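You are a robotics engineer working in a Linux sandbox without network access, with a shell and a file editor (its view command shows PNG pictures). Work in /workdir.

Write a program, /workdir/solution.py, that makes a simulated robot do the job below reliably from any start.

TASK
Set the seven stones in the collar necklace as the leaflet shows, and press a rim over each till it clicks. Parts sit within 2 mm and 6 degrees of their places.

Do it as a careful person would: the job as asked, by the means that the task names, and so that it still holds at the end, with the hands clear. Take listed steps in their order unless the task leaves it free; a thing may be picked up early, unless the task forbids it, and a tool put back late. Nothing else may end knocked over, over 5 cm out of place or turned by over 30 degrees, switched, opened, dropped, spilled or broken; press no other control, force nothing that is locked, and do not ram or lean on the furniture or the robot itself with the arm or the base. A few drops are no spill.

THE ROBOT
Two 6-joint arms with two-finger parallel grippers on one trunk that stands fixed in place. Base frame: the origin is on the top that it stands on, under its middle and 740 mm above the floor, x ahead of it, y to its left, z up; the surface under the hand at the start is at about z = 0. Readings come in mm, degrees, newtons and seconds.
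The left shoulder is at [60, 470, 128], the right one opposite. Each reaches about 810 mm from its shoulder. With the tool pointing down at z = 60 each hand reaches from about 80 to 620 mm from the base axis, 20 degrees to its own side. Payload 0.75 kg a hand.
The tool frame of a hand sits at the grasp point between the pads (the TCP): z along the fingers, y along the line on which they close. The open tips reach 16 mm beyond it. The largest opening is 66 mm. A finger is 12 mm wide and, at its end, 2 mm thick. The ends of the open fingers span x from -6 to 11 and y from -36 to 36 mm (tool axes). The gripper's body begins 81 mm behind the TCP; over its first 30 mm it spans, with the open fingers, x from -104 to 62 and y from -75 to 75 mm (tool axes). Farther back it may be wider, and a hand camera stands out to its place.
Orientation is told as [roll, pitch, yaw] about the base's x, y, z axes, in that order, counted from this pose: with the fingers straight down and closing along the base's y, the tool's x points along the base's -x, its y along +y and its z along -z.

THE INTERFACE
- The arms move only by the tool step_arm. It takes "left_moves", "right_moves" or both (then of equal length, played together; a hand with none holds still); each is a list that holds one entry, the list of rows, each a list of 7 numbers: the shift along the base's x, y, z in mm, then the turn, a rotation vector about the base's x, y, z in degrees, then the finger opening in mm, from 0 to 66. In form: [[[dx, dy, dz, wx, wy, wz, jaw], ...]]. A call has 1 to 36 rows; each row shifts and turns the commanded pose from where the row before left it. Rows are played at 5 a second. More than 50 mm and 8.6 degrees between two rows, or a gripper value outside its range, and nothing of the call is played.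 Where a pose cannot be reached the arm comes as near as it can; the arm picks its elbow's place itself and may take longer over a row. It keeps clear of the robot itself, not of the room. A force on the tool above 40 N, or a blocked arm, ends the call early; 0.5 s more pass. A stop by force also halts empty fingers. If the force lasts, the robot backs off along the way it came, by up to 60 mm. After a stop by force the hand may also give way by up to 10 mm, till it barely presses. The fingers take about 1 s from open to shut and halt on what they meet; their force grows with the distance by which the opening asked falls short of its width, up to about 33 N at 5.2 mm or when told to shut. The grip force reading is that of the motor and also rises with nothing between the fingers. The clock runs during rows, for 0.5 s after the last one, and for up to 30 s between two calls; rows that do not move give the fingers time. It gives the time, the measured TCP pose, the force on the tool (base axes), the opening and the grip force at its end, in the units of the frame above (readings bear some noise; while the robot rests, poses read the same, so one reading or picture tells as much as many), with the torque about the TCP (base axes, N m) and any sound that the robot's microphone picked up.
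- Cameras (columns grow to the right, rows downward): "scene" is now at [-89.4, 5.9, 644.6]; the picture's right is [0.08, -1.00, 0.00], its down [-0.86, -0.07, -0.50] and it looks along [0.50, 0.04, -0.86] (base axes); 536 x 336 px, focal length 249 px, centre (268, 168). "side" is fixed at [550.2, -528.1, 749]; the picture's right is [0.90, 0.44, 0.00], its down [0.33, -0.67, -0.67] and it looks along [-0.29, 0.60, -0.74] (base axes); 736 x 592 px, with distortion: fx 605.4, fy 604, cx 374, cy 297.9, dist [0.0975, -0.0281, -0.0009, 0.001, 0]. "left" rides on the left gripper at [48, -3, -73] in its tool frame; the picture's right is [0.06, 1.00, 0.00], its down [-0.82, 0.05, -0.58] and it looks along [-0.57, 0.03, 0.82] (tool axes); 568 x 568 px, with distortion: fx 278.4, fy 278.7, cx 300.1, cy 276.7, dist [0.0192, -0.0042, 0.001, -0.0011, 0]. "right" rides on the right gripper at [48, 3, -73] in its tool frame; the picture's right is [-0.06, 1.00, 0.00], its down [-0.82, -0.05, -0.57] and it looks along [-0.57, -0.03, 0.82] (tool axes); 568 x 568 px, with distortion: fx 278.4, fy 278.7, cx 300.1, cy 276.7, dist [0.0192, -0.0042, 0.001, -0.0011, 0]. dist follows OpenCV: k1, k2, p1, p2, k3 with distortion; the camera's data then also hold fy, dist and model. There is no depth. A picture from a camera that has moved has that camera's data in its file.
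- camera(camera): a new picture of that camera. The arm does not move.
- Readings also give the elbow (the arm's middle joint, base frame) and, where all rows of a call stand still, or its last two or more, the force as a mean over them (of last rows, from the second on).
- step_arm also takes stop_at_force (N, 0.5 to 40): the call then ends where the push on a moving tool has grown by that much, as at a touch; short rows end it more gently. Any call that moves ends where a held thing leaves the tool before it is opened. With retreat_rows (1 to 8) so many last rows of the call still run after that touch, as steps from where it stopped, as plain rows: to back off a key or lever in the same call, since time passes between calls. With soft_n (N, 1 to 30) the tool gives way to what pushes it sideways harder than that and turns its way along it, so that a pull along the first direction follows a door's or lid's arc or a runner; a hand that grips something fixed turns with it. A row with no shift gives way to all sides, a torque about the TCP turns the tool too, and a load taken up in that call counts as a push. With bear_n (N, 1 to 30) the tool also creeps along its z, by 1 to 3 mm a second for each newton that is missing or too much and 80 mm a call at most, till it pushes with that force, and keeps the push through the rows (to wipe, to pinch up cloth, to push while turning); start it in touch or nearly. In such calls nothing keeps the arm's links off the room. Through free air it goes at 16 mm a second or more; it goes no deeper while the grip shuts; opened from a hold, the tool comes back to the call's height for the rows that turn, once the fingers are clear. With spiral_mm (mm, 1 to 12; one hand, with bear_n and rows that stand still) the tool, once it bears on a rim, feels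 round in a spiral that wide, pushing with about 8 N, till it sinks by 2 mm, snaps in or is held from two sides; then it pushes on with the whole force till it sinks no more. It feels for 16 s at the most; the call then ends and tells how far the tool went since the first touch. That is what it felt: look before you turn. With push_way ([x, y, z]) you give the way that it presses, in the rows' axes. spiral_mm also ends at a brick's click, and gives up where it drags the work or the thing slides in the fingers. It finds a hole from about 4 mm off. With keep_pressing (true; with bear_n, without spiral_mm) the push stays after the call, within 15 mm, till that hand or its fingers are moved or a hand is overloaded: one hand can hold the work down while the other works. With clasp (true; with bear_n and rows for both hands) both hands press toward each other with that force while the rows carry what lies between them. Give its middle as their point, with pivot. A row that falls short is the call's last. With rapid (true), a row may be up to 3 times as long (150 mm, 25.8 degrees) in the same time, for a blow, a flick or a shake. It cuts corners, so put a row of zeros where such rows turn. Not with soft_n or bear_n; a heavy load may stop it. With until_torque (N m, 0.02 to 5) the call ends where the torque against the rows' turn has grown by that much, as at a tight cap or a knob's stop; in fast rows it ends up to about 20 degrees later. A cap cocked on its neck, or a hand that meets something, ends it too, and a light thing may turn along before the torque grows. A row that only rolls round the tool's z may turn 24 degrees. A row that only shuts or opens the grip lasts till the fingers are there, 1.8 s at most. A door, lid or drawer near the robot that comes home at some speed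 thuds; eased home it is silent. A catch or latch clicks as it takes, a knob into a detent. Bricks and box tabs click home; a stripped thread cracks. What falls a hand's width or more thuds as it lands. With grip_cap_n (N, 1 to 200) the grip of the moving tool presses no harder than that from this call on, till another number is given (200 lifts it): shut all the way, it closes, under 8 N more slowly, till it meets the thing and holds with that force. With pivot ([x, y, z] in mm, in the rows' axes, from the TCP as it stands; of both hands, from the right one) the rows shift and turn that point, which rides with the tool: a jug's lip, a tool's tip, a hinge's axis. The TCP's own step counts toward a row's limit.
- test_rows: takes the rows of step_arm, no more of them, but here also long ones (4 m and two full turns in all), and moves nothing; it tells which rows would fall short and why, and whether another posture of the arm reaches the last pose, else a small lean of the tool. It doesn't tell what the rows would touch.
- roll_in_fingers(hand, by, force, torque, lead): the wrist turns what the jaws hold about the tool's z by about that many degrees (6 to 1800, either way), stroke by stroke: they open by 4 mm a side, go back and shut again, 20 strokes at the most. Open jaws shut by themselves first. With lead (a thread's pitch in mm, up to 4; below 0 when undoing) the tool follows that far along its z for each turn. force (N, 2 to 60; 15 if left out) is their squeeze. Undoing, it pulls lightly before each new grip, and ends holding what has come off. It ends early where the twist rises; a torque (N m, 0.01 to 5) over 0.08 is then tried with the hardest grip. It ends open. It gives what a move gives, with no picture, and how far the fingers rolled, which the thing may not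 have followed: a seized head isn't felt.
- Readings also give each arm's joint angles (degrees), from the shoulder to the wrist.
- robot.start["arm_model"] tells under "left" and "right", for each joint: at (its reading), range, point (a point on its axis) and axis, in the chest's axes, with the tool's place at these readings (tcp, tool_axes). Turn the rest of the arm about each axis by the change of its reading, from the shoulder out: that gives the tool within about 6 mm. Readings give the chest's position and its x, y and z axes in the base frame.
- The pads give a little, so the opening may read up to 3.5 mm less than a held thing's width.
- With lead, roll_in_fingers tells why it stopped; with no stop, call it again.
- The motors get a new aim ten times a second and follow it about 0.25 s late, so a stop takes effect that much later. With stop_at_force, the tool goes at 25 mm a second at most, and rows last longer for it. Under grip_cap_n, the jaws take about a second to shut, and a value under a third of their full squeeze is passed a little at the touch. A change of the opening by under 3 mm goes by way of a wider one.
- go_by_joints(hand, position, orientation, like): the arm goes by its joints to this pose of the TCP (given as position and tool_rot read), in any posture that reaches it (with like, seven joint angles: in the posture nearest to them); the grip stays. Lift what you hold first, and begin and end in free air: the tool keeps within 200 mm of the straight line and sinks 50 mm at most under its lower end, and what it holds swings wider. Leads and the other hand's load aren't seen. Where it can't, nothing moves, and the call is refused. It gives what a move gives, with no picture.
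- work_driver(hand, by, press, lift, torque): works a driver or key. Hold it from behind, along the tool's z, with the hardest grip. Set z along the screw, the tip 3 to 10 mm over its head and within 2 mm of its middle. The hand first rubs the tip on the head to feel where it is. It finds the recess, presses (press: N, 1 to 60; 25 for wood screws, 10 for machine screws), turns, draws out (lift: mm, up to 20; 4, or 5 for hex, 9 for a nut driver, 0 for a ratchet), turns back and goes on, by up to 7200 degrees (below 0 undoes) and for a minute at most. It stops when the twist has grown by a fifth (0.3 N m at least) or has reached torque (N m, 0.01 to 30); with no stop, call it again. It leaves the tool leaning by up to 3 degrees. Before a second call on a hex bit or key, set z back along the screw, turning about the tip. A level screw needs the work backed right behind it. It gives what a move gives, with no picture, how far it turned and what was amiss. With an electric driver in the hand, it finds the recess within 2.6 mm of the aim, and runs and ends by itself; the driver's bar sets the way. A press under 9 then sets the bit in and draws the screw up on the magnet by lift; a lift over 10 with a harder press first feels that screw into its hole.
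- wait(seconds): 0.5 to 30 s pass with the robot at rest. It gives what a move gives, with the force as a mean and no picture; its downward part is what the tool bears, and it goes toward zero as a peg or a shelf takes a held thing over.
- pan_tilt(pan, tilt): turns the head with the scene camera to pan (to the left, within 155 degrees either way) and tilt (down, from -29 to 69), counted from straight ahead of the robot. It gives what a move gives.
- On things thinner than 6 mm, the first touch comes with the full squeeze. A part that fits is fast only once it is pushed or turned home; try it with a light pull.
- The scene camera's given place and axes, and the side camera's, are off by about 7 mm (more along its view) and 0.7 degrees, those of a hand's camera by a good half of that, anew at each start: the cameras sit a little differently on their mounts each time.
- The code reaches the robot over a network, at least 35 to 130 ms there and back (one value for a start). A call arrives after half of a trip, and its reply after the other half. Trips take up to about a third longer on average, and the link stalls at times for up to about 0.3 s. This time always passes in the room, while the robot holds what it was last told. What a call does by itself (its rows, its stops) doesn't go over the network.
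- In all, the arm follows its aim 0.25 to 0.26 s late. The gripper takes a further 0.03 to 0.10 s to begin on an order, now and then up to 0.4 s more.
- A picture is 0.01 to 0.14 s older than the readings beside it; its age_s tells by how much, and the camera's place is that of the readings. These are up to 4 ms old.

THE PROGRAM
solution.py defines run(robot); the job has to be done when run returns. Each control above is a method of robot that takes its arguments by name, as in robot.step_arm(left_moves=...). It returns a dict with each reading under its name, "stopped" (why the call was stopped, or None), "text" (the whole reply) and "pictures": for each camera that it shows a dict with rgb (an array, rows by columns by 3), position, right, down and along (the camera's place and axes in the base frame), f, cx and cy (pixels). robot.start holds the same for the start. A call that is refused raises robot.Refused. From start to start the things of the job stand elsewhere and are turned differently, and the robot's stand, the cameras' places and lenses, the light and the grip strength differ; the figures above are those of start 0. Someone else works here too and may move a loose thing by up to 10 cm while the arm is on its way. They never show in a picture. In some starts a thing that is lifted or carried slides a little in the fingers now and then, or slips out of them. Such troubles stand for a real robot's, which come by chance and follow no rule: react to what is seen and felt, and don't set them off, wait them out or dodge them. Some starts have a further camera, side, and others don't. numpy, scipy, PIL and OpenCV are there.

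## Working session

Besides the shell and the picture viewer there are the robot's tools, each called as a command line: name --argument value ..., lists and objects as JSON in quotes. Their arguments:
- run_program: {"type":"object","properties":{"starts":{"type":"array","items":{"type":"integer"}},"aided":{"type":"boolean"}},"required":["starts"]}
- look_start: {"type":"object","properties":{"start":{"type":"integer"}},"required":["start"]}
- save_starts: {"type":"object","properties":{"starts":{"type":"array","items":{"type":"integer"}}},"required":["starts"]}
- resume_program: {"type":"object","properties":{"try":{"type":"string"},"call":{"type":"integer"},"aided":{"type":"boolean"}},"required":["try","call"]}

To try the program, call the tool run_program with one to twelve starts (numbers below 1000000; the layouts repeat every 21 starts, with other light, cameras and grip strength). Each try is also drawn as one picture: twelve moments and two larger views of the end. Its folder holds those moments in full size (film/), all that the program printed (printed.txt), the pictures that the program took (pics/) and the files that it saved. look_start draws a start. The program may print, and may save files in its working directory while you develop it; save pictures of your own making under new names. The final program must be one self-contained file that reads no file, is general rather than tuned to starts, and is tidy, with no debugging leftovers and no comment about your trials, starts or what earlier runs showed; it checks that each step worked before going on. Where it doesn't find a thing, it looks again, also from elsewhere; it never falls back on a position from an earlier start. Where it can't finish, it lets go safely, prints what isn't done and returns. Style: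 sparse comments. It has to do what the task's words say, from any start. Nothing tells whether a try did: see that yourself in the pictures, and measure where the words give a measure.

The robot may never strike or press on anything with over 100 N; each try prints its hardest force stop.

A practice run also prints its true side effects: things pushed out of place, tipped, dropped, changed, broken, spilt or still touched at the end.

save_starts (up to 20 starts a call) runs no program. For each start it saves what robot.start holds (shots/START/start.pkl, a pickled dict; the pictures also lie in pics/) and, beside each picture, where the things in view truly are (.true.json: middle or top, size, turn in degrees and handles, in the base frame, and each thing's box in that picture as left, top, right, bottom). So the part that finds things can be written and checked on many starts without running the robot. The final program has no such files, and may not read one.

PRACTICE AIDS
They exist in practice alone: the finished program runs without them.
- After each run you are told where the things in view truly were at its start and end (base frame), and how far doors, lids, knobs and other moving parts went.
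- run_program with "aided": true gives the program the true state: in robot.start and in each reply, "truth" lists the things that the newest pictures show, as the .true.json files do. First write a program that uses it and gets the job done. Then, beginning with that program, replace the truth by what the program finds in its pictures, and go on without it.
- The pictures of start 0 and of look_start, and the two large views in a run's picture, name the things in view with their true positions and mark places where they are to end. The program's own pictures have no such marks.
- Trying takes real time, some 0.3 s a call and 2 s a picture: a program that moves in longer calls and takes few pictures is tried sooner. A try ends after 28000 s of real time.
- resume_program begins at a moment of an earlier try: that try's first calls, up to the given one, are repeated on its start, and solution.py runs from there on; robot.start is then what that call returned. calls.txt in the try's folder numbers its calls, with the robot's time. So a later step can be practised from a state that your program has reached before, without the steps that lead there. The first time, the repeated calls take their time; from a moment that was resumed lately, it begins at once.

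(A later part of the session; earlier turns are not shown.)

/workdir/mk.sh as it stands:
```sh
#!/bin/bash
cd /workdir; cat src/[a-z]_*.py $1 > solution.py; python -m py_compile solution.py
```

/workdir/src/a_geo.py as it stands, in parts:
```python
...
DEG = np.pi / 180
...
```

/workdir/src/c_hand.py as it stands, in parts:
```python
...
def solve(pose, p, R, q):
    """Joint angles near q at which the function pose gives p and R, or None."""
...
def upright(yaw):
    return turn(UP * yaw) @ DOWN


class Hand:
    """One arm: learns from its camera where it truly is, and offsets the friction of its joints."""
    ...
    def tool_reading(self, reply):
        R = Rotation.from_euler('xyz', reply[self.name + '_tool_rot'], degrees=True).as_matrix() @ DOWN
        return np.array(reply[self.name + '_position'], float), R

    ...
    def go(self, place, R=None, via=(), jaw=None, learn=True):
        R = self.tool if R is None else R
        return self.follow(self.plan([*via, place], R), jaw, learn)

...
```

View /workdir/start0/pics/000_scene.png

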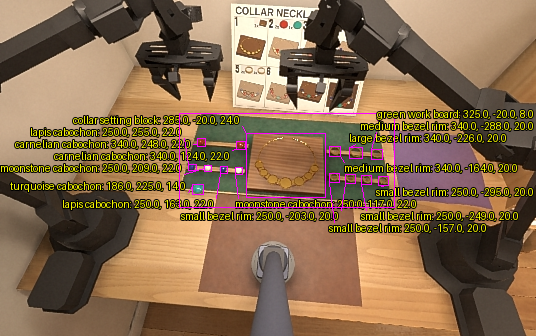

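```bash
cd /workdir && ls start0/pics runs/008_start0 runs/008_start0/film && cat runs/008_start0/printed.txt | cut -c1-220 | head -330 && cat start0/pics/000_scene.true.json | head -c 5000
```

```text
runs/008_start0:
calls.txt
film
film.png
log.pkl
pics
printed.txt
solution.py

runs/008_start0/film:
00_0s.png
01_23s.png
02_48s.png
03_66s.png
04_85s.png
05_110s.png
06_133s.png
07_172s.png
08_206s.png
09_243s.png
10_310s.png
11_346s.png

start0/pics:
000_left.json
000_left.png
000_right.json
000_right.png
000_scene.json
000_scene.png
000_side.json
000_side.png
3 t=10  tips [-48.46  41.65 163.1 ] tilt [-0.39 -1.46] corr [ 1.28  1.34 -0.32] rd [-0.07  0.08 -0.18] 712 0.84 open 66.0 F [1.7, 0.0, -2.5]
5 t=14  tips [-45.75  11.8   94.17] tilt [ 0.14 -0.05] corr [ 0.26 -0.12 -0.26] rd [-0.11  0.27  0.08] 589 0.90 open 66.0 F [-5.0, 15.3, -5.5]
fingers True [0.33 1.63 1.09]
10 t=18  tips [-45.31   9.97  95.78] tilt [ 0.17 -0.06] corr [-0.16 -0.06  0.27] rd [ 0. -0.  0.] 602 0.90 open 22.1 F [-0.9, 2.5, -1.7]
12 t=23 carnelian tips [ 53.36 142.77  60.49] tilt [-1.76 -0.37] corr [-1.85 -0.25 -0.47] rd [-0.3   0.36  0.13] 275 0.60 open 37.0 F [5.4, -7.3, -0.2]
14 t=26 carnelian tips [ 58.95 147.47  32.09] tilt [-0.11  0.03] corr [ 0.06 -0.14 -0.02] rd [-0.58  0.48  0.09] 229 0.53 open 37.0 F [5.8, -6.7, 0.7]
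      err [3.95 3.47 0.09] dq [-0.7  -0.03  0.04  0.07  0.06 -0.6 ] [ 1.  1.  1. -1. -1.  1.] c [-0.13 -0.65  0.06 -1.17 -0.91  0.74] [0.1  0.93 0.39 0.14 0.05 0.1 ]
16 t=29 carnelian tips [ 54.83 144.79  31.5 ] tilt [-0.12  0.02] corr [-0.1  -0.19  0.1 ] rd [ 0.07  0.14 -0.15] 214 0.49 open 37.0 F [4.1, -4.5, 0.6]
      err [-0.17  0.79 -0.5 ] dq [-0.1  -0.03  0.18  0.08 -0.06 -0.05] [ 1. -1.  1. -1. -1.  1.] c [ 0.56 -0.64  0.05 -1.21 -0.94  1.08] [0.1  0.94 0.39 0.16 0.05 0.17]
18 t=31 carnelian tips [ 54.15 145.4   16.78] tilt [-0.    0.09] corr [ 0.02 -0.04 -0.22] rd [-0.1   0.04  0.09] 212 0.38 open 37.0 F [-6.7, 9.6, -2.7]
      err [-0.85  1.4  -0.72] dq [ 0.04 -0.22  0.48 -0.14 -0.23  0.15] [ 1.  1.  1. -1. -1.  1.] c [ 0.62 -0.62 -0.04 -1.24 -0.91  1.1 ] [0.1  0.94 0.39 0.17 0.05 0.17]
20 t=33 carnelian tips [ 54.56 144.25  17.8 ] tilt [ 0.06 -0.03] corr [-0.2  -0.06 -0.  ] rd [ 0.15 -0.16 -0.15] 204 0.38 open 37.0 F [3.1, -2.9, 1.1]
      err [-0.44  0.25  0.3 ] dq [ 0.01 -0.14  0.17 -0.03 -0.1  -0.11] [ 0.  1. -1.  1.  1. -1.] c [ 0.6  -0.54 -0.22 -1.19 -0.82  1.05] [0.1  0.95 0.39 0.16 0.05 0.16]
22 t=35 carnelian tips [ 54.2  144.39  17.89] tilt [-0.06  0.04] corr [-0.11  0.05 -0.06] rd [ 0.27 -0.31 -0.12] 210 0.39 open 37.0 F [0.5, 0.2, -0.8]
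      err [-0.8   0.39  0.39] dq [ 0.03 -0.13  0.12  0.02  0.05  0.01] [-1.  1. -1.  1.  1.  1.] c [ 0.6  -0.49 -0.3  -1.18 -0.78  1.08] [0.1  0.96 0.46 0.16 0.08 0.15]
LOST carnelian gripped
26 t=41 carnelian held tips [ 56.7  143.07  60.28] tilt [ 0.07 -0.16] corr [0.31 0.38 0.3 ] rd [-0.25  0.32  0.  ] 183 0.53 open 23.4 F [7.0, -8.9, 1.0]
28 t=45 carnelian held tips [-64.67  33.04  52.34] tilt [-0.04  0.14] corr [ 1.22 -2.46  0.48] rd [-0.06  0.45  0.07] 188 0.61 open 23.4 F [3.5, -9.5, 0.4]
30 t=48 carnelian held tips [-66.31  36.23  42.97] tilt [-0.03  0.04] corr [ 0.11  0.03 -0.13] rd [-0.17  0.15  0.03] 168 0.58 open 23.4 F [1.8, -6.5, -1.2]
      err [-0.36 -0.12 -0.83] dq [ 0.06  0.05  0.04 -0.   -0.07 -0.04] [ 0. -1.  1.  1. -1. -1.] c [ 0.62 -0.83 -0.03 -1.22 -0.93  0.99] [0.1  1.09 0.47 0.16 0.09 0.14]
32 t=50 carnelian held tips [-65.38  34.88  45.63] tilt [ 0.16 -0.11] corr [-0.16  0.22  0.05] rd [ 0.03 -0.07  0.1 ] 179 0.59 open 23.4 F [4.0, -10.7, 0.8]
      err [ 0.56 -1.46  1.83] dq [ 0.03  0.09 -0.52 -0.1   0.23 -0.05] [-1. -1. -1. -1.  1.  1.] c [ 0.62 -0.85 -0.04 -1.23 -0.9   1.  ] [0.1  1.1  0.47 0.16 0.08 0.14]
34 t=52 carnelian held tips [-66.51  35.48  45.12] tilt [-0.1  -0.07] corr [ 0.01 -0.2  -0.  ] rd [-0.14 -0.22  0.06] 171 0.58 open 23.4 F [2.7, -8.4, 0.8]
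      err [-0.57 -0.86  1.32] dq [ 0.05 -0.01 -0.25  0.08  0.25  0.21] [-1. -1.  1.  1. -1.  1.] c [ 0.61 -0.88  0.15 -1.22 -0.98  1.03] [0.1  1.11 0.39 0.16 0.06 0.14]
36 t=54 carnelian held tips [-66.09  37.12  40.92] tilt [ 0.1  -0.04] corr [-0.11  0.16 -0.06] rd [ 0.24 -0.    0.04] 183 0.63 open 23.4 F [0.7, 1.4, -1.9]
      err [-0.15  0.77  0.62] dq [ 0.04 -0.22  0.23 -0.13 -0.09  0.06] [-1.  1.  1. -1. -1. -1.] c [ 0.59 -0.87  0.22 -1.29 -1.05  0.96] [0.11 1.11 0.41 0.16 0.07 0.13]
[(array([ 55., 268.,  16.]), 0), (array([-66.,  37.,  39.]), 1)] [-65.94  36.35  37.8 ]
38 t=57 carnelian set tips [-66.75  36.72  41.09] tilt [ 0.14 -0.09] corr [-0.12 -0.09  0.06] rd [0.08 0.22 0.02] 232 0.71 open 30.8 F [-0.1, 1.5, -1.2]
40 t=59 carnelian set tips [-66.91  37.22  61.94] tilt [0.01 0.03] corr [ 0.21 -0.13  0.2 ] rd [ 0.05 -0.03 -0.03] 243 0.75 open 30.8 F [-1.0, 2.5, -3.1]
[(array([ 55., 268.,  16.]), 0), (array([-66.,  36.,  38.]), 0)] [-65.94  36.35  37.8 ]
42 t=64 moonstone tips [-35.72 138.6   61.32] tilt [0.09 0.09] corr [0.   0.22 0.41] rd [-0.09 -0.4  -0.05] 517 0.66 open 31.8 F [-5.0, 7.8, -5.5]
44 t=66 moonstone tips [-35.06 136.91  31.95] tilt [ 0.01 -0.16] corr [-0.17  0.11 -0.23] rd [-0.26  0.04  0.19] 448 0.60 open 31.8 F [1.0, 0.2, -4.3]
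      err [-0.06 -0.09 -0.05] dq [-0.04 -0.09  0.08  0.08 -0.15  0.14] [-1.  1.  1.  1. -1.  1.] c [ 0.51 -0.5  -0.24 -1.06 -0.8   1.14] [0.11 1.14 0.45 0.15 0.09 0.13]
46 t=69 moonstone tips [-35.74 137.13  17.15] tilt [-0.18  0.06] corr [-0.14 -0.09  0.23] rd [ 0.1  -0.   -0.19] 383 0.49 open 31.8 F [-1.9, 3.7, -1.9]
      err [-0.74  0.13 -0.35] dq [ 0.03  0.04  0.06  0.06  0.01 -0.2 ] [ 1.  1.  1. -1. -1. -1.] c [ 0.53 -0.43 -0.33 -1.11 -0.7   1.05] [0.11 1.14 0.45 0.14 0.09 0.13]
48 t=71 moonstone tips [-34.54 136.1   18.89] tilt [ 0.09 -0.31] corr [ 0.17  0.16 -0.2 ] rd [-0.14 -0.    0.32] 406 0.53 open 31.8 F [2.6, -3.1, 1.2]
      err [ 0.46 -0.9   1.39] dq [ 0.   -0.19 -0.05  0.09 -0.09 -0.29] [-1. -1. -1. -1. -1.  1.] c [ 0.51 -0.46 -0.34 -1.13 -0.71  1.14] [0.11 1.14 0.45 0.14 0.09 0.12]
50 t=73 moonstone tips [-35.67 137.84  16.21] tilt [-0.22  0.21] corr [-0.1   0.05  0.18] rd [-0.02 -0.01 -0.36] 388 0.50 open 31.8 F [-4.0, 7.9, -4.7]
      err [-0.67  0.84 -1.29] dq [-0.02  0.16  0.08  0.09  0.04 -0.26] [ 1.  1.  1. -1.  1.  1.] c [ 0.51 -0.37 -0.36 -1.16 -0.67  1.23] [0.11 1.11 0.45 0.15 0.09 0.13]
52 t=76 moonstone gripped tips [-35.   137.22  16.67] tilt [-0.12  0.06] corr [-0.39 -0.21 -0.16] rd [ 0.2   0.11 -0.07] 336 0.46 open 18.4 F [0.9, 0.3, -1.4]
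54 t=79 moonstone held tips [-33.78 135.24  62.7 ] tilt [ 0.28 -0.35] corr [ 0.19 -0.14 -0.05] rd [ 0.12 -0.02 -0.12] 436 0.71 open 18.4 F [1.3, -3.0, 0.1]
56 t=82 moonstone held tips [-48.68  65.    51.04] tilt [-0.24  0.94] corr [-0.25 -0.12  0.06] rd [0.18 0.44 0.1 ] 145 0.54 open 18.4 F [-4.9, 10.5, -5.0]
58 t=85 moonstone held tips [-46.7   63.22  45.32] tilt [ 0.25 -0.17] corr [ 0.19 -0.14  0.14] rd [-0.14  0.45  0.11] 145 0.55 open 18.4 F [-2.1, 4.0, -2.6]
      err [0.5  0.83 1.52] dq [-0.02 -0.39  0.36 -0.14 -0.2  -0.03] [-1.  1.  1.  1. -1.  1.] c [ 0.48 -1.19  0.51 -1.26 -1.89  1.08] [0.11 1.1  0.43 0.15 0.09 0.13]
60 t=87 moonstone held tips [-46.66  61.47  44.58] tilt [ 0.14 -0.33] corr [-0.33  0.01 -0.09] rd [ 0.41 -0.08 -0.01] 145 0.54 open 18.4 F [1.7, -5.0, -0.5]
      err [ 0.54 -0.91  0.78] dq [-0.05 -0.08 -0.04 -0.   -0.23  0.01] [ 1.  1. -1.  1.  1. -1.] c [ 0.49 -0.99  0.32 -1.19 -1.79  1.09] [0.11 1.1  0.43 0.15 0.09 0.13]
62 t=89 moonstone held tips [-46.93  61.55  43.85] tilt [ 0.07 -0.07] corr [0.09 0.02 0.21] rd [-0.13  0.14 -0.12] 147 0.55 open 18.4 F [2.5, -6.4, -0.6]
      err [ 0.27 -0.83  0.05] dq [ 0.03  0.13 -0.18 -0.03 -0.01  0.06] [ 1.  1. -1. -0.  1. -1.] c [ 0.51 -0.95  0.32 -1.18 -1.7   1.09] [0.11 1.1  0.42 0.15 0.11 0.13]
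64 t=91 moonstone held tips [-47.21  62.31  40.86] tilt [ 0.03 -0.14] corr [ 0.04  0.32 -0.4 ] rd [-0.04 -0.35  0.38] 141 0.54 open 18.4 F [-0.4, 1.8, -1.6]
      err [-0.01 -0.07  0.56] dq [ 0.04 -0.14  0.03 -0.03 -0.09  0.07] [-1.  1.  1.  1. -1. -1.] c [ 0.5  -0.99  0.37 -1.18 -1.69  1.08] [0.11 1.1  0.42 0.15 0.11 0.14]
[(array([-35., 229.,  16.]), 0), (array([-48.,  62.,  40.]), 1)] [-47.2   62.38  37.8 ]
66 t=94 moonstone set tips [-47.11  62.1   41.11] tilt [ 0.09 -0.15] corr [-0.03 -0.05  0.03] rd [ 0.01 -0.21  0.2 ] 168 0.58 open 25.6 F [-0.6, 0.6, -0.5]
68 t=96 moonstone set tips [-46.95  62.08  62.93] tilt [ 0.04 -0.09] corr [ 0.24 -0.35 -0.1 ] rd [-0.38  0.4   0.14] 181 0.64 open 25.6 F [-0.3, -2.2, -0.5]
[(array([-35., 229.,  16.]), 0), (array([-47.,  63.,  38.]), 0)] [-47.2   62.38  37.8 ]
70 t=100 lapis tips [-35.07 184.79  60.6 ] tilt [-0.13  0.15] corr [-0.06  0.2   0.12] rd [-0.41 -0.53 -0.49] 485 0.58 open 31.6 F [-2.9, 3.4, -4.1]
72 t=103 lapis tips [-35.47 182.18  34.15] tilt [ 0.01 -0.14] corr [0.05 0.2  0.09] rd [-0.09  0.24 -0.2 ] 421 0.51 open 31.6 F [-2.7, 2.4, -1.6]
      err [-0.47 -0.82  2.15] dq [ 0.14 -0.21 -0.16  0.03  0.24  0.24] [ 1.  1.  1. -1. -1.  1.] c [ 0.67 -0.38 -0.28 -1.19 -0.88  1.43] [0.11 1.09 0.42 0.15 0.11 0.14]
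74 t=106 lapis tips [-34.82 182.66  32.  ] tilt [-0.19 -0.02] corr [-0.21  0.15  0.07] rd [ 0.09 -0.55 -0.2 ] 412 0.49 open 31.6 F [-1.7, 0.7, -2.8]
      err [ 0.18 -0.34  0.  ] dq [-0.1   0.14 -0.19  0.19  0.12 -0.45] [-1.  1.  1. -1. -1. -1.] c [ 0.59 -0.26 -0.19 -1.21 -1.03  1.29] [0.1  1.09 0.42 0.15 0.11 0.14]
76 t=108 lapis tips [-35.   182.14  17.71] tilt [-0.03 -0.09] corr [-0.21 -0.27 -0.07] rd [-0.02  0.46  0.15] 375 0.45 open 31.6 F [-3.7, 4.5, -2.6]
      err [-0.   -0.86  0.21] dq [ 0.01  0.01 -0.09  0.02  0.02 -0.21] [ 1.  1.  1. -1. -1.  1.] c [ 0.63 -0.28 -0.17 -1.28 -1.05  1.48] [0.1  1.09 0.42 0.15 0.11 0.11]
78 t=110 lapis tips [-33.7  181.93  18.52] tilt [ 0.05 -0.37] corr [ 0.12  0.04 -0.06] rd [ 0.02 -0.06 -0.17] 381 0.46 open 31.6 F [1.8, -3.6, -1.1]
      err [ 1.3  -1.07  1.02] dq [-0.17 -0.09 -0.12  0.22 -0.16 -0.06] [-1. -1.  1. -1. -0.  1.] c [ 0.62 -0.29 -0.13 -1.29 -1.06  1.56] [0.1  1.09 0.42 0.15 0.11 0.12]
80 t=112 lapis tips [-36.01 183.34  16.83] tilt [-0.11 -0.03] corr [ 0.07 -0.12  0.03] rd [-0.01 -0.16  0.22] 372 0.45 open 31.6 F [-1.1, 1.6, -1.8]
      err [-1.01  0.34 -0.67] dq [ 0.05 -0.04  0.23  0.12 -0.14  0.15] [ 1.  1.  1. -1.  1.  1.] c [ 0.67 -0.24 -0.11 -1.36 -1.05  1.58] [0.09 1.08 0.42 0.15 0.11 0.12]
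82 t=115 lapis gripped tips [-35.66 182.79  17.14] tilt [ 0.04 -0.08] corr [-0.13  0.01 -0.04] rd [ 0.22 -0.12  0.05] 324 0.40 open 18.4 F [1.3, -1.6, -0.2]
84 t=118 lapis held tips [-34.1  181.21  63.12] tilt [ 0.41 -0.42] corr [ 0.18  0.16 -0.03] rd [-0.14 -0.08 -0.  ] 429 0.59 open 18.4 F [0.8, -0.8, 0.3]
86 t=122 lapis held tips [-22.82  79.85  50.32] tilt [-0.03  0.54] corr [ 0.17 -0.66  0.22] rd [0.41 0.63 0.03] 107 0.55 open 18.4 F [-4.1, 8.6, -5.8]
88 t=125 lapis held tips [-21.52  78.63  44.47] tilt [0.12 0.13] corr [-0.27  0.16 -0.01] rd [0.38 0.28 0.05] 104 0.55 open 18.4 F [-4.3, 8.0, -3.4]
      err [ 0.77 -0.24  0.67] dq [-0.08  0.07 -0.27 -0.03  0.14 -0.02] [-1.  1.  1.  1. -1. -1.] c [ 0.43 -1.24  0.61 -0.98 -2.16  0.72] [0.09 1.08 0.41 0.15 0.12 0.13]
90 t=127 lapis held tips [-21.84  77.49  43.94] tilt [ 0.29 -0.16] corr [ 0.08 -0.27 -0.03] rd [ 0.03  0.18 -0.02] 103 0.55 open 18.4 F [2.3, -4.5, -1.3]
      err [ 0.45 -1.37  0.14] dq [ 0.06 -0.01 -0.02 -0.08 -0.27 -0.03] [-0. -1.  1.  1. -1. -1.] c [ 0.5  -1.28  0.76 -0.96 -2.24  0.73] [0.09 1.08 0.41 0.15 0.12 0.13]
92 t=129 lapis held tips [-22.77  78.81  43.6 ] tilt [0.15 0.09] corr [-0.07  0.18 -0.09] rd [-0.11  0.17 -0.02] 102 0.54 open 18.4 F [-0.4, -0.4, -2.3]
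      err [-0.48 -0.06 -0.2 ] dq [ 0.11 -0.02  0.05 -0.1  -0.08  0.05] [-1. -1.  1.  1.  1. -1.] c [ 0.5  -1.28  0.76 -0.93 -2.14  0.74] [0.09 1.08 0.41 0.15 0.12 0.13]
94 t=131 lapis held tips [-21.98  78.89  41.1 ] tilt [ 0.22 -0.01] corr [ 0.07 -0.33  0.18] rd [ 0.1   0.25 -0.12] 94 0.51 open 18.4 F [-1.2, 2.0, -2.2]
      err [0.32 0.02 0.8 ] dq [ 0.04 -0.16  0.14 -0.18 -0.1   0.01] [-1.  1.  1.  1. -1. -1.] c [ 0.44 -1.27  0.74 -0.9  -2.11  0.73] [0.09 1.07 0.41 0.15 0.12 0.13]
[(array([-22.,  79.,  40.]), 0), (array([-35., 275.,  16.]), 0)] [-22.29  78.87  37.8 ]
96 t=133 lapis set tips [-21.99  78.73  41.07] tilt [ 0.16 -0.  ] corr [-0.05  0.1  -0.44] rd [-0.03  0.08  0.04] 119 0.55 open 26.1 F [-1.6, 3.7, -2.1]
98 t=136 lapis set tips [-21.6   78.26  63.2 ] tilt [ 0.03 -0.22] corr [0.04 0.   0.16] rd [-0.08 -0.08 -0.02] 146 0.62 open 26.1 F [0.1, -0.2, -1.7]
[(array([-22.,  79.,  38.]), 0), (array([-35., 275.,  16.]), 0)] [-22.29  78.87  37.8 ]
102 t=150  tips [-46.35 -35.95 155.62] tilt [ 0.84 -0.86] corr [ 6.01  7.1  -4.28] rd [ 0.36 -0.4   0.42] 634 0.76 open 66.0 F [-4.9, -13.9, -8.6]
104 t=153  tips [-46.96  -9.26  91.57] tilt [-0.26 -0.07] corr [-0.38  0.68  0.41] rd [-0.1  -0.27  0.09] 510 0.79 open 66.0 F [0.4, 1.2, -0.8]
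fingers True [1.17 0.04 4.46]
109 t=158  tips [-45.39  -9.29  96.41] tilt [-0.16 -0.03] corr [0.06 0.18 0.01] rd [0. 0. 0.] 531 0.78 open 22.1 F [3.2, 4.5, 0.5]
111 t=163 medium rim tips [  54.12 -147.71   54.71] tilt [-1.98 -0.72] corr [ 3.94  0.9  -0.79] rd [-0.12  1.01 -0.42] 325 0.68 open 43.0 F [1.3, 1.4, -0.7]
113 t=166 medium rim tips [  57.84 -145.22   31.69] tilt [-0.23 -0.02] corr [ 0.33  0.13 -0.51] rd [-0.25  0.69  0.26] 288 0.66 open 43.0 F [-2.3, -2.9, -2.7]
      err [ 2.84 -1.22 -0.31] dq [-0.44  0.22 -0.37  0.13  0.33 -0.05] [ 1.  1.  1. -1. -1.  1.] c [ 0.25 -0.06 -0.06 -1.48 -1.61  1.18] [0.1  1.   0.35 0.11 0.09 0.09]
115 t=168 medium rim tips [  55.55 -143.62   31.65] tilt [-0.01 -0.04] corr [-0.19  0.2  -0.16] rd [0.11 0.01 0.31] 277 0.63 open 43.0 F [-0.3, -0.9, -3.7]
      err [ 0.55  0.38 -0.35] dq [-0.05  0.17 -0.23 -0.01  0.13 -0.12] [ 1. -1.  1. -1. -1.  1.] c [ 0.68 -0.18  0.16 -1.56 -1.81  1.21] [0.1  0.99 0.35 0.11 0.09 0.1 ]
117 t=170 medium rim tips [  54.41 -144.     17.9 ] tilt [-0.06  0.1 ] corr [-0.11  0.15  0.03] rd [ 0.05  0.26 -0.06] 251 0.52 open 43.0 F [-0.5, 0.3, -2.1]
      err [-0.59  0.   -0.6 ] dq [-0.02  0.01  0.15  0.14 -0.15 -0.16] [ 0.  1.  1.  1. -1.  1.] c [ 0.7  -0.28  0.26 -1.55 -1.86  1.25] [0.1  1.07 0.35 0.11 0.09 0.11]
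119 t=172 medium rim tips [  54.86 -144.67   18.39] tilt [ 0.02 -0.15] corr [ 0.15  0.1  -0.17] rd [ 0.11 -0.05 -0.01] 254 0.52 open 43.0 F [-2.1, -2.8, -2.7]
      err [-0.14 -0.67 -0.11] dq [ 0.01 -0.07  0.11 -0.12  0.05 -0.  ] [-0.  1. -1. -1.  1.  1.] c [ 0.7  -0.28  0.2  -1.61 -1.81  1.31] [0.1  1.07 0.35 0.09 0.09 0.11]
121 t=174 medium rim tips [  54.86 -143.37   18.58] tilt [-0.02  0.18] corr [ 0.21  0.   -0.1 ] rd [-0.35 -0.19  0.08] 241 0.51 open 43.0 F [0.5, 1.3, -2.5]
      err [-0.14  0.63  0.08] dq [ 0.04 -0.06  0.06  0.14 -0.13 -0.12] [-1.  1. -1.  1. -1.  0.] c [ 0.7  -0.26  0.15 -1.58 -1.82  1.31] [0.1  1.08 0.38 0.08 0.08 0.11]
123 t=176 medium rim gripped tips [  54.71 -143.56   18.9 ] tilt [-0.11  0.13] corr [-0.06  0.01  0.04] rd [-0.14 -0.05 -0.01] 169 0.36 open 29.8 F [-0.9, -0.8, -1.3]
125 t=180 medium rim held tips [  55.14 -143.63   61.04] tilt [0.33 0.16] corr [-0.15 -0.33  0.16] rd [ 0.02  0.26 -0.35] 266 0.72 open 29.8 F [0.0, 0.3, -1.7]
127 t=184 medium rim held tips [-67.52  37.06  58.48] tilt [0.05 0.4 ] corr [-0.65 -0.58  0.83] rd [ 0.13  0.02 -0.33] 330 0.69 open 29.8 F [1.1, -0.3, -0.9]
< truncated lines 131-194 >
...0.67 open 24.8 F [-10.1, -27.4, -8.6]
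[(array([ -35., -275.,   16.]), 0), (array([ -35., -229.,   16.]), 0), (array([ -35., -183.,   16.]), 0), (array([-48.,  62.,  38.]), 0)] [-47.2   62.38  37.3 ]
191 t=258 small rim released tips [-47.69  62.18  41.44] tilt [-0.19 -0.21] corr [0.06 0.22 0.18] rd [ 0.12  0.04 -0.04] 254 0.64 open 31.9 F [0.1, -0.9, -0.5]
[(array([ -35., -275.,   16.]), 0), (array([ -35., -229.,   16.]), 0), (array([ -35., -183.,   16.]), 0), (array([-48.,  62.,  38.]), 0)] [-47.2   62.38  37.3 ]
193 t=261 small rim released tips [-47.8   61.35  50.75] tilt [-0.21 -0.28] corr [-0.13  0.06  0.18] rd [ 0.36 -0.13 -0.35] 262 0.65 open 31.9 F [7.3, 23.5, 2.6]
196 t=264 small rim above tips [-47.14  62.75  49.78] tilt [-0.1   0.25] corr [ 0.04 -0.17 -0.03] rd [-0.17  0.32 -0.02] 223 0.64 open 21.0 F [7.2, 20.8, 2.4]
      err [ 0.06  0.37 -0.52] dq [-0.01  0.01  0.08  0.07 -0.24 -0.03] [ 1.  1. -1. -1. -1.  1.] c [ 0.12  0.04 -2.37 -0.66  1.2   0.35] [0.11 1.04 0.46 0.05 0.18 0.06]
198 t=266 small rim above tips [-46.93  61.22  50.05] tilt [-0.1  -0.11] corr [ 0.16  0.02 -0.23] rd [-0.04  0.13  0.09] 227 0.64 open 21.0 F [-4.2, -12.7, -4.4]
      err [ 0.27 -1.16 -0.25] dq [-0.05 -0.11  0.2   0.    0.08 -0.07] [ 1.  1. -1. -1.  1.  1.] c [ 0.12  0.04 -2.37 -0.68  1.26  0.36] [0.11 1.04 0.46 0.05 0.17 0.06]
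200 t=268 small rim above tips [-46.41  62.59  53.66] tilt [-0.02  0.19] corr [ 0.18  0.21 -0.12] rd [-0.22 -0.19  0.14] 233 0.64 open 21.0 F [-2.6, -10.5, -2.0]
      err [0.79 0.21 3.36] dq [-0.09 -0.2  -0.3   0.07  0.37 -0.1 ] [ 1.  1. -1. -1.  0.  1.] c [ 0.14  0.07 -2.44 -0.68  1.24  0.38] [0.11 1.05 0.46 0.05 0.17 0.06]
202 t=271 small rim touch tips [-46.68  62.15  45.49] tilt [-0.04 -0.11] corr [ 0.04 -0.02  0.14] rd [-0.07  0.12 -0.07] 220 0.64 open 20.8 F [8.1, 20.7, 6.3]
204 t=272 small rim F=3 tips [-46.63  62.1   45.39] tilt [-0.02 -0.02] corr [-0.22  0.09 -0.05] rd [ 0.04  0.01 -0.09] 221 0.64 open 21.0 F [1.0, 1.0, 13.7]
      dq [-0.03 -0.07  0.14 -0.02 -0.14  0.01] [ 0.02  2.29  0.95  0.01  0.12 -0.01] [(array([ -35., -275.,   16.]), 0), (array([ -35., -229.,   16.]), 0), (array([ -35., -183.,   16.]), 0), (array([-48.,  62.,  38.]), 0
206 t=274 small rim F=6 tips [-46.67  62.08  45.36] tilt [-0.06 -0.03] corr [-0.02  0.14 -0.02] rd [-0.09 -0.03  0.04] 220 0.64 open 21.1 F [1.0, 2.5, 22.4]
      dq [-0.03 -0.09  0.17 -0.   -0.13  0.03] [ 0.03  3.47  1.54 -0.01  0.09 -0.03] [(array([ -35., -275.,   16.]), 0), (array([ -35., -229.,   16.]), 0), (array([ -35., -183.,   16.]), 0), (array([-48.,  61.,  38.]), 0
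   STOP 207 stopped in row 4 (right hand): the force on the tool passed its limit at 40 N (the readings are from after the stop); the commanded pose is now the measured one
208 t=276 small rim F=10 tips [-46.73  62.1   45.42] tilt [-0.05  0.06] corr [ 0.26 -0.02 -0.09] rd [-0.09  0.02  0.06] 214 0.62 open 20.8 F [1.0, 1.8, 2.0]
      dq [-0.02 -0.19  0.34  0.04 -0.27  0.03] [ 0.01  5.13  2.22 -0.07  0.21 -0.03] [(array([ -35., -275.,   16.]), 0), (array([ -35., -229.,   16.]), 0), (array([ -35., -183.,   16.]), 0), (array([-48.,  61.,  38.]), 0
   STOP 209 stopped in row 3 (right hand): the force on the tool passed its limit at 43 N (the readings are from after the stop); the commanded pose is now the measured one
210 t=277 small rim F=14 tips [-46.69  62.05  45.36] tilt [-0.03  0.14] corr [-0.09  0.18 -0.01] rd [ 0.1  -0.22 -0.02] 219 0.63 open 21.0 F [1.0, 3.7, 1.6]
      dq [-0.04 -0.29  0.52  0.03 -0.42  0.  ] [ 0.02  6.78  2.87 -0.08  0.33 -0.  ] [(array([ -35., -275.,   16.]), 0), (array([ -35., -229.,   16.]), 0), (array([ -35., -183.,   16.]), 0), (array([-48.,  61.,  38.]), 0
   STOP 211 stopped in row 4 (right hand): the force on the tool passed its limit at 46 N (the readings are from after the stop); the commanded pose is now the measured one
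212 t=278 small rim F=18 tips [-46.74  62.08  45.4 ] tilt [0.02 0.33] corr [ 0.04 -0.05  0.18] rd [ 0.05  0.06 -0.16] 216 0.63 open 20.8 F [0.7, 3.1, 1.3]
      dq [-0.02 -0.47  0.89  0.04 -0.82  0.02] [ 0.    8.52  3.33 -0.09  0.71 -0.02] [(array([ -35., -275.,   16.]), 0), (array([ -35., -229.,   16.]), 0), (array([ -35., -183.,   16.]), 0), (array([-48.,  61.,  38.]), 0
   STOP 213 stopped in row 4 (right hand): the force on the tool passed its limit at 52 N (the readings are from after the stop); the commanded pose is now the measured one
214 t=280 small rim F=22 tips [-46.74  62.06  45.4 ] tilt [0.03 0.38] corr [ 0.05  0.08 -0.04] rd [-0.02 -0.05  0.05] 221 0.64 open 20.8 F [1.8, 5.0, 3.5]
      dq [-0.02 -0.54  1.01  0.04 -0.91  0.08] [-0.   10.14  4.06 -0.11  0.77 -0.08] [(array([ -35., -275.,   16.]), 0), (array([ -35., -229.,   16.]), 0), (array([ -35., -183.,   16.]), 0), (array([-48.,  61.,  38.]), 0
   STOP 215 stopped in row 4 (right hand): the force on the tool passed its limit at 60 N (the readings are from after the stop); the commanded pose is now the measured one
216 t=281 small rim F=26 tips [-46.74  62.07  45.43] tilt [0.03 0.38] corr [0.04 0.05 0.01] rd [-0.05  0.04  0.04] 215 0.62 open 21.0 F [1.3, 3.7, 5.7]
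      dq [-0.02 -0.57  1.06  0.03 -0.95  0.18] [-0.01 11.73  4.84 -0.11  0.79 -0.17] [(array([ -35., -275.,   16.]), 0), (array([ -35., -229.,   16.]), 0), (array([ -35., -183.,   16.]), 0), (array([-48.,  61.,  38.]), 0
   STOP 217 stopped in row 3 (right hand): the force on the tool passed its limit at 51 N (the readings are from after the stop); the commanded pose is now the measured one
218 t=283 small rim F=30 tips [-46.71  62.06  45.4 ] tilt [0.09 0.52] corr [ 0.01  0.07 -0.23] rd [0.01 0.02 0.12] 211 0.62 open 21.0 F [2.4, 5.1, 2.8]
      dq [-0.02 -0.73  1.32  0.03 -1.19  0.28] [-0.01 13.44  5.43 -0.12  1.   -0.27] [(array([ -35., -275.,   16.]), 0), (array([ -35., -229.,   16.]), 0), (array([ -35., -183.,   16.]), 0), (array([-48.,  61.,  38.]), 0
220 t=284 small rim relaxed tips [-46.53  62.48  47.02] tilt [0.09 0.56] corr [-0.1  -0.1   0.16] rd [-0.1   0.19 -0.2 ] 217 0.63 open 21.0 F [-6.1, -19.4, -4.0]
[(array([ -35., -275.,   16.]), 0), (array([ -35., -229.,   16.]), 0), (array([ -35., -183.,   16.]), 0), (array([-48.,  61.,  38.]), 0)]
222 t=287 small rim set tips [-46.59  62.01  64.83] tilt [ 0.12 -0.32] corr [-0.18  0.34 -0.03] rd [0.22 0.01 0.14] 238 0.63 open 21.0 F [-8.4, -21.3, -5.1]
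[(array([ -35., -275.,   16.]), 0), (array([ -35., -229.,   16.]), 0), (array([ -35., -183.,   16.]), 0), (array([-48.,  61.,  38.]), 0)] [-47.2   62.38  37.3 ]
224 t=292 small rim tips [ -35.36 -182.46   57.18] tilt [ 0.17 -0.38] corr [ 0.67  0.98 -0.06] rd [-0.27  0.25  0.32] 532 0.63 open 37.9 F [-0.1, 0.1, -3.1]
226 t=295 small rim tips [ -35.81 -182.29   32.41] tilt [ 0.12 -0.02] corr [-0.2   0.38  0.06] rd [ 0.2   0.25 -0.24] 491 0.60 open 37.9 F [3.1, 5.3, -0.7]
      err [-0.81  0.71  0.41] dq [ 0.18 -0.03 -0.04 -0.1   0.01 -0.56] [-1.  1.  1.  1. -1. -1.] c [ 0.73 -0.59 -0.25 -1.09 -0.95  1.04] [0.11 1.05 0.46 0.05 0.16 0.06]
228 t=297 small rim tips [ -34.72 -183.06   31.42] tilt [ 0.01 -0.01] corr [0.28 0.03 0.02] rd [-0.2  -0.11 -0.23] 486 0.59 open 37.9 F [1.6, 2.7, -3.1]
      err [ 0.28 -0.06 -0.58] dq [-0.02  0.09  0.02  0.02 -0.07  0.03] [-1.  1.  0.  1. -1.  1.] c [ 0.56 -0.56 -0.23 -1.03 -0.95  1.37] [0.11 1.05 0.46 0.05 0.16 0.06]
230 t=300 small rim tips [ -35.84 -182.42   18.49] tilt [ 0.08 -0.  ] corr [-0.06  0.38 -0.1 ] rd [0.16 0.04 0.19] 402 0.50 open 37.9 F [-3.0, -3.9, -2.4]
      err [-0.84  0.58 -0.01] dq [ 0.18 -0.06  0.06 -0.1  -0.06  0.23] [ 1.  1.  1.  0. -1. -1.] c [ 0.56 -0.6  -0.24 -1.04 -0.9   1.39] [0.11 1.05 0.46 0.05 0.16 0.06]
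232 t=302 small rim tips [ -34.83 -181.76   18.63] tilt [0.14 0.04] corr [ 0.03  0.02 -0.4 ] rd [-0.06  0.41  0.13] 395 0.49 open 37.9 F [2.0, 4.0, -2.8]
      err [0.17 1.24 0.13] dq [ 0.17  0.03 -0.18 -0.12  0.02  0.12] [-1.  1. -1.  1.  1. -1.] c [ 0.48 -0.58 -0.28 -1.04 -0.88  1.31] [0.09 1.05 0.46 0.05 0.16 0.07]
234 t=304 small rim tips [ -34.62 -181.73   20.8 ] tilt [0.17 0.38] corr [-0.14  0.16  0.37] rd [ 0.   -0.04 -0.04] 417 0.51 open 37.9 F [-0.9, -0.1, -1.6]
      err [0.38 1.27 2.3 ] dq [-0.02 -0.27 -0.08  0.13 -0.04 -0.3 ] [-1. -1.  1.  1.  1. -1.] c [ 0.43 -0.59 -0.21 -1.   -0.9   1.26] [0.1  1.05 0.45 0.05 0.16 0.07]
236 t=307 small rim gripped tips [ -34.53 -181.61   21.  ] tilt [0.13 0.43] corr [ 0.07 -0.04  0.06] rd [-0.08 -0.04 -0.08] 371 0.48 open 24.8 F [-0.6, -0.4, -0.6]
238 t=310 small rim held tips [ -34.04 -182.62   63.29] tilt [0.12 0.2 ] corr [0.3  0.36 0.19] rd [ 0.22 -0.24 -0.14] 480 0.64 open 24.8 F [0.6, 1.9, 0.6]
240 t=315 small rim held tips [-21.28  77.92  68.61] tilt [-0.02  0.72] corr [-0.23  0.25 -0.44] rd [-0.16 -0.32  0.08] 200 0.61 open 24.8 F [-0.1, 0.1, 2.3]
242 t=318 small rim held tips [-22.89  78.52  44.08] tilt [-0.32 -0.24] corr [-0.41  0.47 -0.36] rd [-0.01 -0.19 -0.  ] 166 0.59 open 24.8 F [3.7, 10.3, 3.4]
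      err [-0.6  -0.35 -5.22] dq [-0.13  0.2   0.58  0.3  -0.45  0.34] [ 1.  1.  1. -1. -1.  1.] c [-0.12  1.19 -3.32 -0.43  1.95  0.6 ] [0.1  1.01 0.45 0.05 0.16 0.06]
244 t=320 small rim held tips [-23.06  78.98  43.1 ] tilt [ 0.02 -0.24] corr [-0.16  0.05 -0.07] rd [ 0.07 -0.14 -0.05] 168 0.60 open 24.8 F [10.4, 28.2, 5.5]
      err [-0.76  0.11 -6.2 ] dq [ 0.09  0.33  0.57 -0.07 -0.69 -0.03] [ 1. -1. -1. -1.  1. -1.] c [ 0.01  1.08 -3.61 -0.6   2.17  0.43] [0.1  1.   0.45 0.06 0.16 0.06]
246 t=323 small rim held tips [-23.78  78.24  44.37] tilt [-0.28 -0.56] corr [-0.37  1.54 -0.91] rd [ 0.21 -0.11  0.05] 154 0.54 open 24.8 F [-0.4, -0.1, -2.5]
      err [-1.49 -0.63 -4.93] dq [ 0.02  0.32  0.19  0.02  0.33 -0.01] [-1. -1. -1.  1.  1. -1.] c [-0.03  0.96 -3.83 -0.57  2.44  0.45] [0.1  1.02 0.47 0.06 0.18 0.06]
248 t=325 small rim held tips [-23.4   78.97  43.17] tilt [-0.33 -0.51] corr [0.16 0.86 0.61] rd [-0.11 -0.14 -0.22] 170 0.60 open 24.8 F [-12.2, -27.3, -8.4]
      err [-1.11  0.1  -1.13] dq [ 0.08  0.41 -0.42  0.05  0.59  0.07] [-1. -1.  1. -1. -1. -1.] c [-0.04  0.86 -3.89 -0.58  2.33  0.46] [0.1  1.02 0.47 0.06 0.18 0.06]
250 t=327 small rim held tips [-23.13  79.01  43.2 ] tilt [-0.14 -0.34] corr [-0.07  0.03  0.02] rd [-0.01  0.14 -0.08] 159 0.57 open 24.8 F [-6.5, -10.6, -4.9]
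      err [-0.84  0.14 -1.1 ] dq [ 0.06  0.3  -0.33  0.08  0.26 -0.04] [-1. -1.  1. -1. -1.  1.] c [-0.06  0.74 -3.76 -0.6   2.15  0.43] [0.11 1.03 0.48 0.06 0.19 0.06]
[(array([ -35., -275.,   16.]), 0), (array([ -35., -229.,   16.]), 0), (array([-23.,  76.,  38.]), 0), (array([-48.,  59.,  38.]), 0)] [-22.29  78.87  37.3 ]
252 t=329 small rim down tips [-23.16  79.2   43.21] tilt [0.04 0.13] corr [ 0.01  0.53 -0.29] rd [-0.14 -0.09  0.25] 161 0.57 open 24.8 F [8.1, 24.8, 10.7]
[(array([ -35., -275.,   16.]), 0), (array([ -35., -229.,   16.]), 0), (array([-23.,  76.,  38.]), 0), (array([-48.,  59.,  38.]), 0)] [-22.29  78.87  37.3 ]
t: 332.8
left_position: [272.9, 264.4, 197.9]
left_tool_rot: [2.1, 0.0, 0.9]
left_ft_force: [-0.1, -0.4, -0.8]
left_mean force: [0.03, -0.06, -0.01]
left_moment: [0.0, -0.03, 0.01]
left_opening: 26.1
left_grip_force: 0.0
left_joint angles: [44.9, -10.6, 0.0, 107.6, -1.4, 84.6, 45.9]
left_elbow: [62.0, 468.0, 434.0]
right_position: [268.4, 54.9, 56.9]
right_tool_rot: [0.3, 0.1, 24.4]
right_ft_force: [5.1, 15.7, 15.2]
right_mean force: [6.24, 18.92, 14.63]
right_moment: [-0.63, 0.22, 0.04]
right_opening: 24.8
right_grip_force: 32.3
right_joint angles: [68.3, 48.9, 0.0, 45.7, 0.3, 85.3, 43.8]
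right_elbow: [158.0, -224.0, 281.0]
right joints allow a turn about the tool's z of: [130.0, -210.0]
chest position: [0.2, -0.1, 128.0]
chest axes: [[1.0, 0.0, 0.0001], [0.0, 1.0, 0.0], [-0.0001, 0.0, 1.0]]
head pan, tilt: [4.8, 59.9]
stops so far: 12, the hardest at 60 N
254 t=333 small rim bear tips [-22.96  79.28  42.85] tilt [0.33 0.76] corr [-0.38  0.08 -0.17] rd [ 0.07 -0.19  0.01] 154 0.57 open 24.8 F [5.1, 15.7, 15.2]
[(array([ -35., -275.,   16.]), 0), (array([ -35., -229.,   16.]), 0), (array([-23.,  76.,  38.]), 0), (array([-48.,  59.,  38.]), 0)] [-22.29  78.87  37.3 ]
t: 336.5
left_position: [272.9, 264.4, 197.9]
left_tool_rot: [2.1, 0.0, 0.9]
left_ft_force: [0.4, 0.4, -0.6]
left_mean force: [-0.03, -0.1, 0.12]
left_moment: [-0.02, -0.02, 0.02]
left_opening: 26.1
left_grip_force: 0.1
left_joint angles: [44.9, -10.6, 0.0, 107.6, -1.4, 84.6, 45.9]
left_elbow: [62.0, 468.0, 434.0]
right_position: [270.7, 56.4, 51.8]
right_tool_rot: [1.1, -0.9, 24.4]
right_ft_force: [-2.4, -2.7, 22.6]
right_mean force: [0.7, 4.03, 21.9]
right_moment: [-1.09, 0.22, -0.01]
right_opening: 24.8
right_grip_force: 32.6
right_joint angles: [68.1, 48.4, 0.0, 47.5, 0.2, 82.7, 43.7]
right_elbow: [158.0, -224.9, 282.9]
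right joints allow a turn about the tool's z of: [130.0, -210.0]
chest position: [0.2, -0.1, 128.0]
chest axes: [[1.0, 0.0, 0.0002], [0.0, 1.0, 0.0], [-0.0002, 0.0, 1.0]]
head pan, tilt: [4.8, 59.9]
stops so far: 12, the hardest at 60 N
256 t=336 small rim bear tips [-20.26  80.24  38.19] tilt [0.88 1.73] corr [-0.21 -0.5  -0.25] rd [ 0.37 -0.04  0.48] 147 0.58 open 24.8 F [-2.4, -2.7, 22.6]
[(array([ -35., -275.,   16.]), 0), (array([ -35., -229.,   16.]), 0), (array([-22.,  77.,  38.]), 0), (array([-47.,  60.,  38.]), 0)] [-22.29  78.87  37.3 ]
t: 340.2
left_position: [272.9, 264.4, 197.9]
left_tool_rot: [2.1, 0.0, 0.9]
left_ft_force: [0.0, 0.4, -0.1]
left_mean force: [-0.05, -0.01, 0.02]
left_moment: [-0.03, 0.02, -0.02]
left_opening: 26.1
left_grip_force: 0.1
left_joint angles: [44.9, -10.6, 0.0, 107.6, -1.4, 84.6, 45.9]
left_elbow: [62.0, 468.0, 434.0]
right_position: [271.2, 57.0, 51.9]
right_tool_rot: [1.5, -1.3, 24.3]
right_ft_force: [-0.8, -1.7, 37.6]
right_mean force: [-0.31, 1.25, 34.62]
right_moment: [-1.44, 0.36, -0.04]
right_opening: 24.9
right_grip_force: 32.9
right_joint angles: [68.1, 48.1, 0.0, 48.1, 0.2, 81.9, 43.7]
right_elbow: [158.2, -226.1, 283.9]
right joints allow a turn about the tool's z of: [130.0, -210.0]
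chest position: [0.2, -0.1, 128.0]
chest axes: [[1.0, 0.0, 0.0003], [0.0, 1.0, 0.0], [-0.0003, 0.0, 1.0]]
head pan, tilt: [4.8, 59.9]
stops so far: 12, the hardest at 60 N
258 t=340 small rim bear tips [-19.94  80.32  38.21] tilt [1.14 2.23] corr [ 0.02 -0.8   0.18] rd [-0.11  0.24 -0.1 ] 147 0.57 open 24.9 F [-0.8, -1.7, 37.6]
[(array([ -35., -275.,   16.]), 0), (array([ -35., -229.,   16.]), 0), (array([-22.,  78.,  38.]), 0), (array([-47.,  61.,  38.]), 0)] [-22.29  78.87  37.3 ]
260 t=343 small rim set tips [-19.82  79.67  37.03] tilt [1.16 2.19] corr [-0.01 -0.45 -0.01] rd [ 0.06 -0.06 -0.13] 154 0.56 open 32.2 F [0.9, 2.1, -0.4]
262 t=346 small rim set tips [-18.47  82.19  33.1 ] tilt [1.05 1.97] corr [-0.17 -0.22 -0.32] rd [0.26 0.14 0.41] 152 0.57 open 31.9 F [9.6, 24.9, 15.7]
[(array([ -35., -275.,   16.]), 0), (array([ -35., -229.,   16.]), 0), (array([-22.,  78.,  37.]), 0), (array([-47.,  61.,  38.]), 0)] [-22.29  78.87  37.3 ]cat: start0/pics/000_scene.true.json: No such file or directory
```

```bash
cd /workdir && cat > src/z_dev.py <<'EOF'


import pickle as _pk, time as _time
np.set_printoptions(precision=2,suppress=True,linewidth=200)
class Rec:
    def __init__(s,robot):
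        s.r=robot; s.start=robot.start; s.Refused=robot.Refused; s.n=0; s.log=[]; s.truth=robot.start.get('truth'); s.last=robot.start
    def __getattr__(s,k):
        f=getattr(s.r,k)
        def g(**a):
            s.n+=1; r=f(**a)
            if r.get('truth'): s.truth=r['truth']
            if 't' in r: s.last=r
            rr=dict(r); rr['pictures']={c:{x:y for x,y in p.items() if x!='rgb'} for c,p in (r.get('pictures') or {}).items()}
            s.log.append((s.n,k,a,rr))
            if r.get('stopped'): print('   STOP',s.n,r['stopped'])
            t=r.get('text','')
            for line in t.splitlines():
                if 'heard' in line or 'short' in line: print('   TEXT',s.n,line[:200])
            return r
        return g
    def dump(s,**extra): _pk.dump(dict(log=s.log,**extra),open('log.pkl','wb'))
EOF
cat > x3.py <<'EOF'
def run(robot):
    robot=Rec(robot)
    try: exp(robot)
    finally: robot.dump()
def exp(robot):
    h=Hand(robot,'left',np.array([285.,-20,0]),0.)
    r=Hand(robot,'right',np.array([285.,-20,0]),0.)
    r.go(np.array([-20,-300,200.]),upright(0))
    h.go(np.array([-45,60,150.]),upright(-90*DEG))
    def mv(rows,tag):
        r=robot.step_arm(left_moves=[[list(map(float,x))+[66.] for x in rows]])
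        p,R=h.tool_reading(r); q=solve(h.chain.pose,p,R,h.q)
        print(tag,p,np.array(r['left_tool_rot']),q/DEG,np.array(r['left_joint angles']),r['left_ft_force'])
    mv([[0,0,-10,0,0,0]]*3,'pre')
    for i in range(25): mv([[0,0,-.4,0,0,0]],'A')
    for i in range(8): mv([[0,0,0,0,0,0]],'B')
    for i in range(10): mv([[0,0,.01*(-1)**i,0,0,0]],'D')
    for i in range(15): mv([[0,0,0,0,0,.1]],'C')
    for i in range(8):
        mv([[0,0,10,0,0,0]]*3+[[0]*6]*3,'up')
        mv([[0,0,-10,0,0,0]]*3+[[0]*6]*3,'dn')
    for i in range(6):
        mv([[0,0,10,0,0,0]]*3+[[0,0,-10,0,0,0]]*2+[[0,0,-5,0,0,0],[0,0,-3,0,0,0],[0,0,-1.5,0,0,0],[0,0,-.5,0,0,0]]+[[0]*6]*3,'ease')
EOF
./mk.sh x3.py
```

```text
(no output)
```

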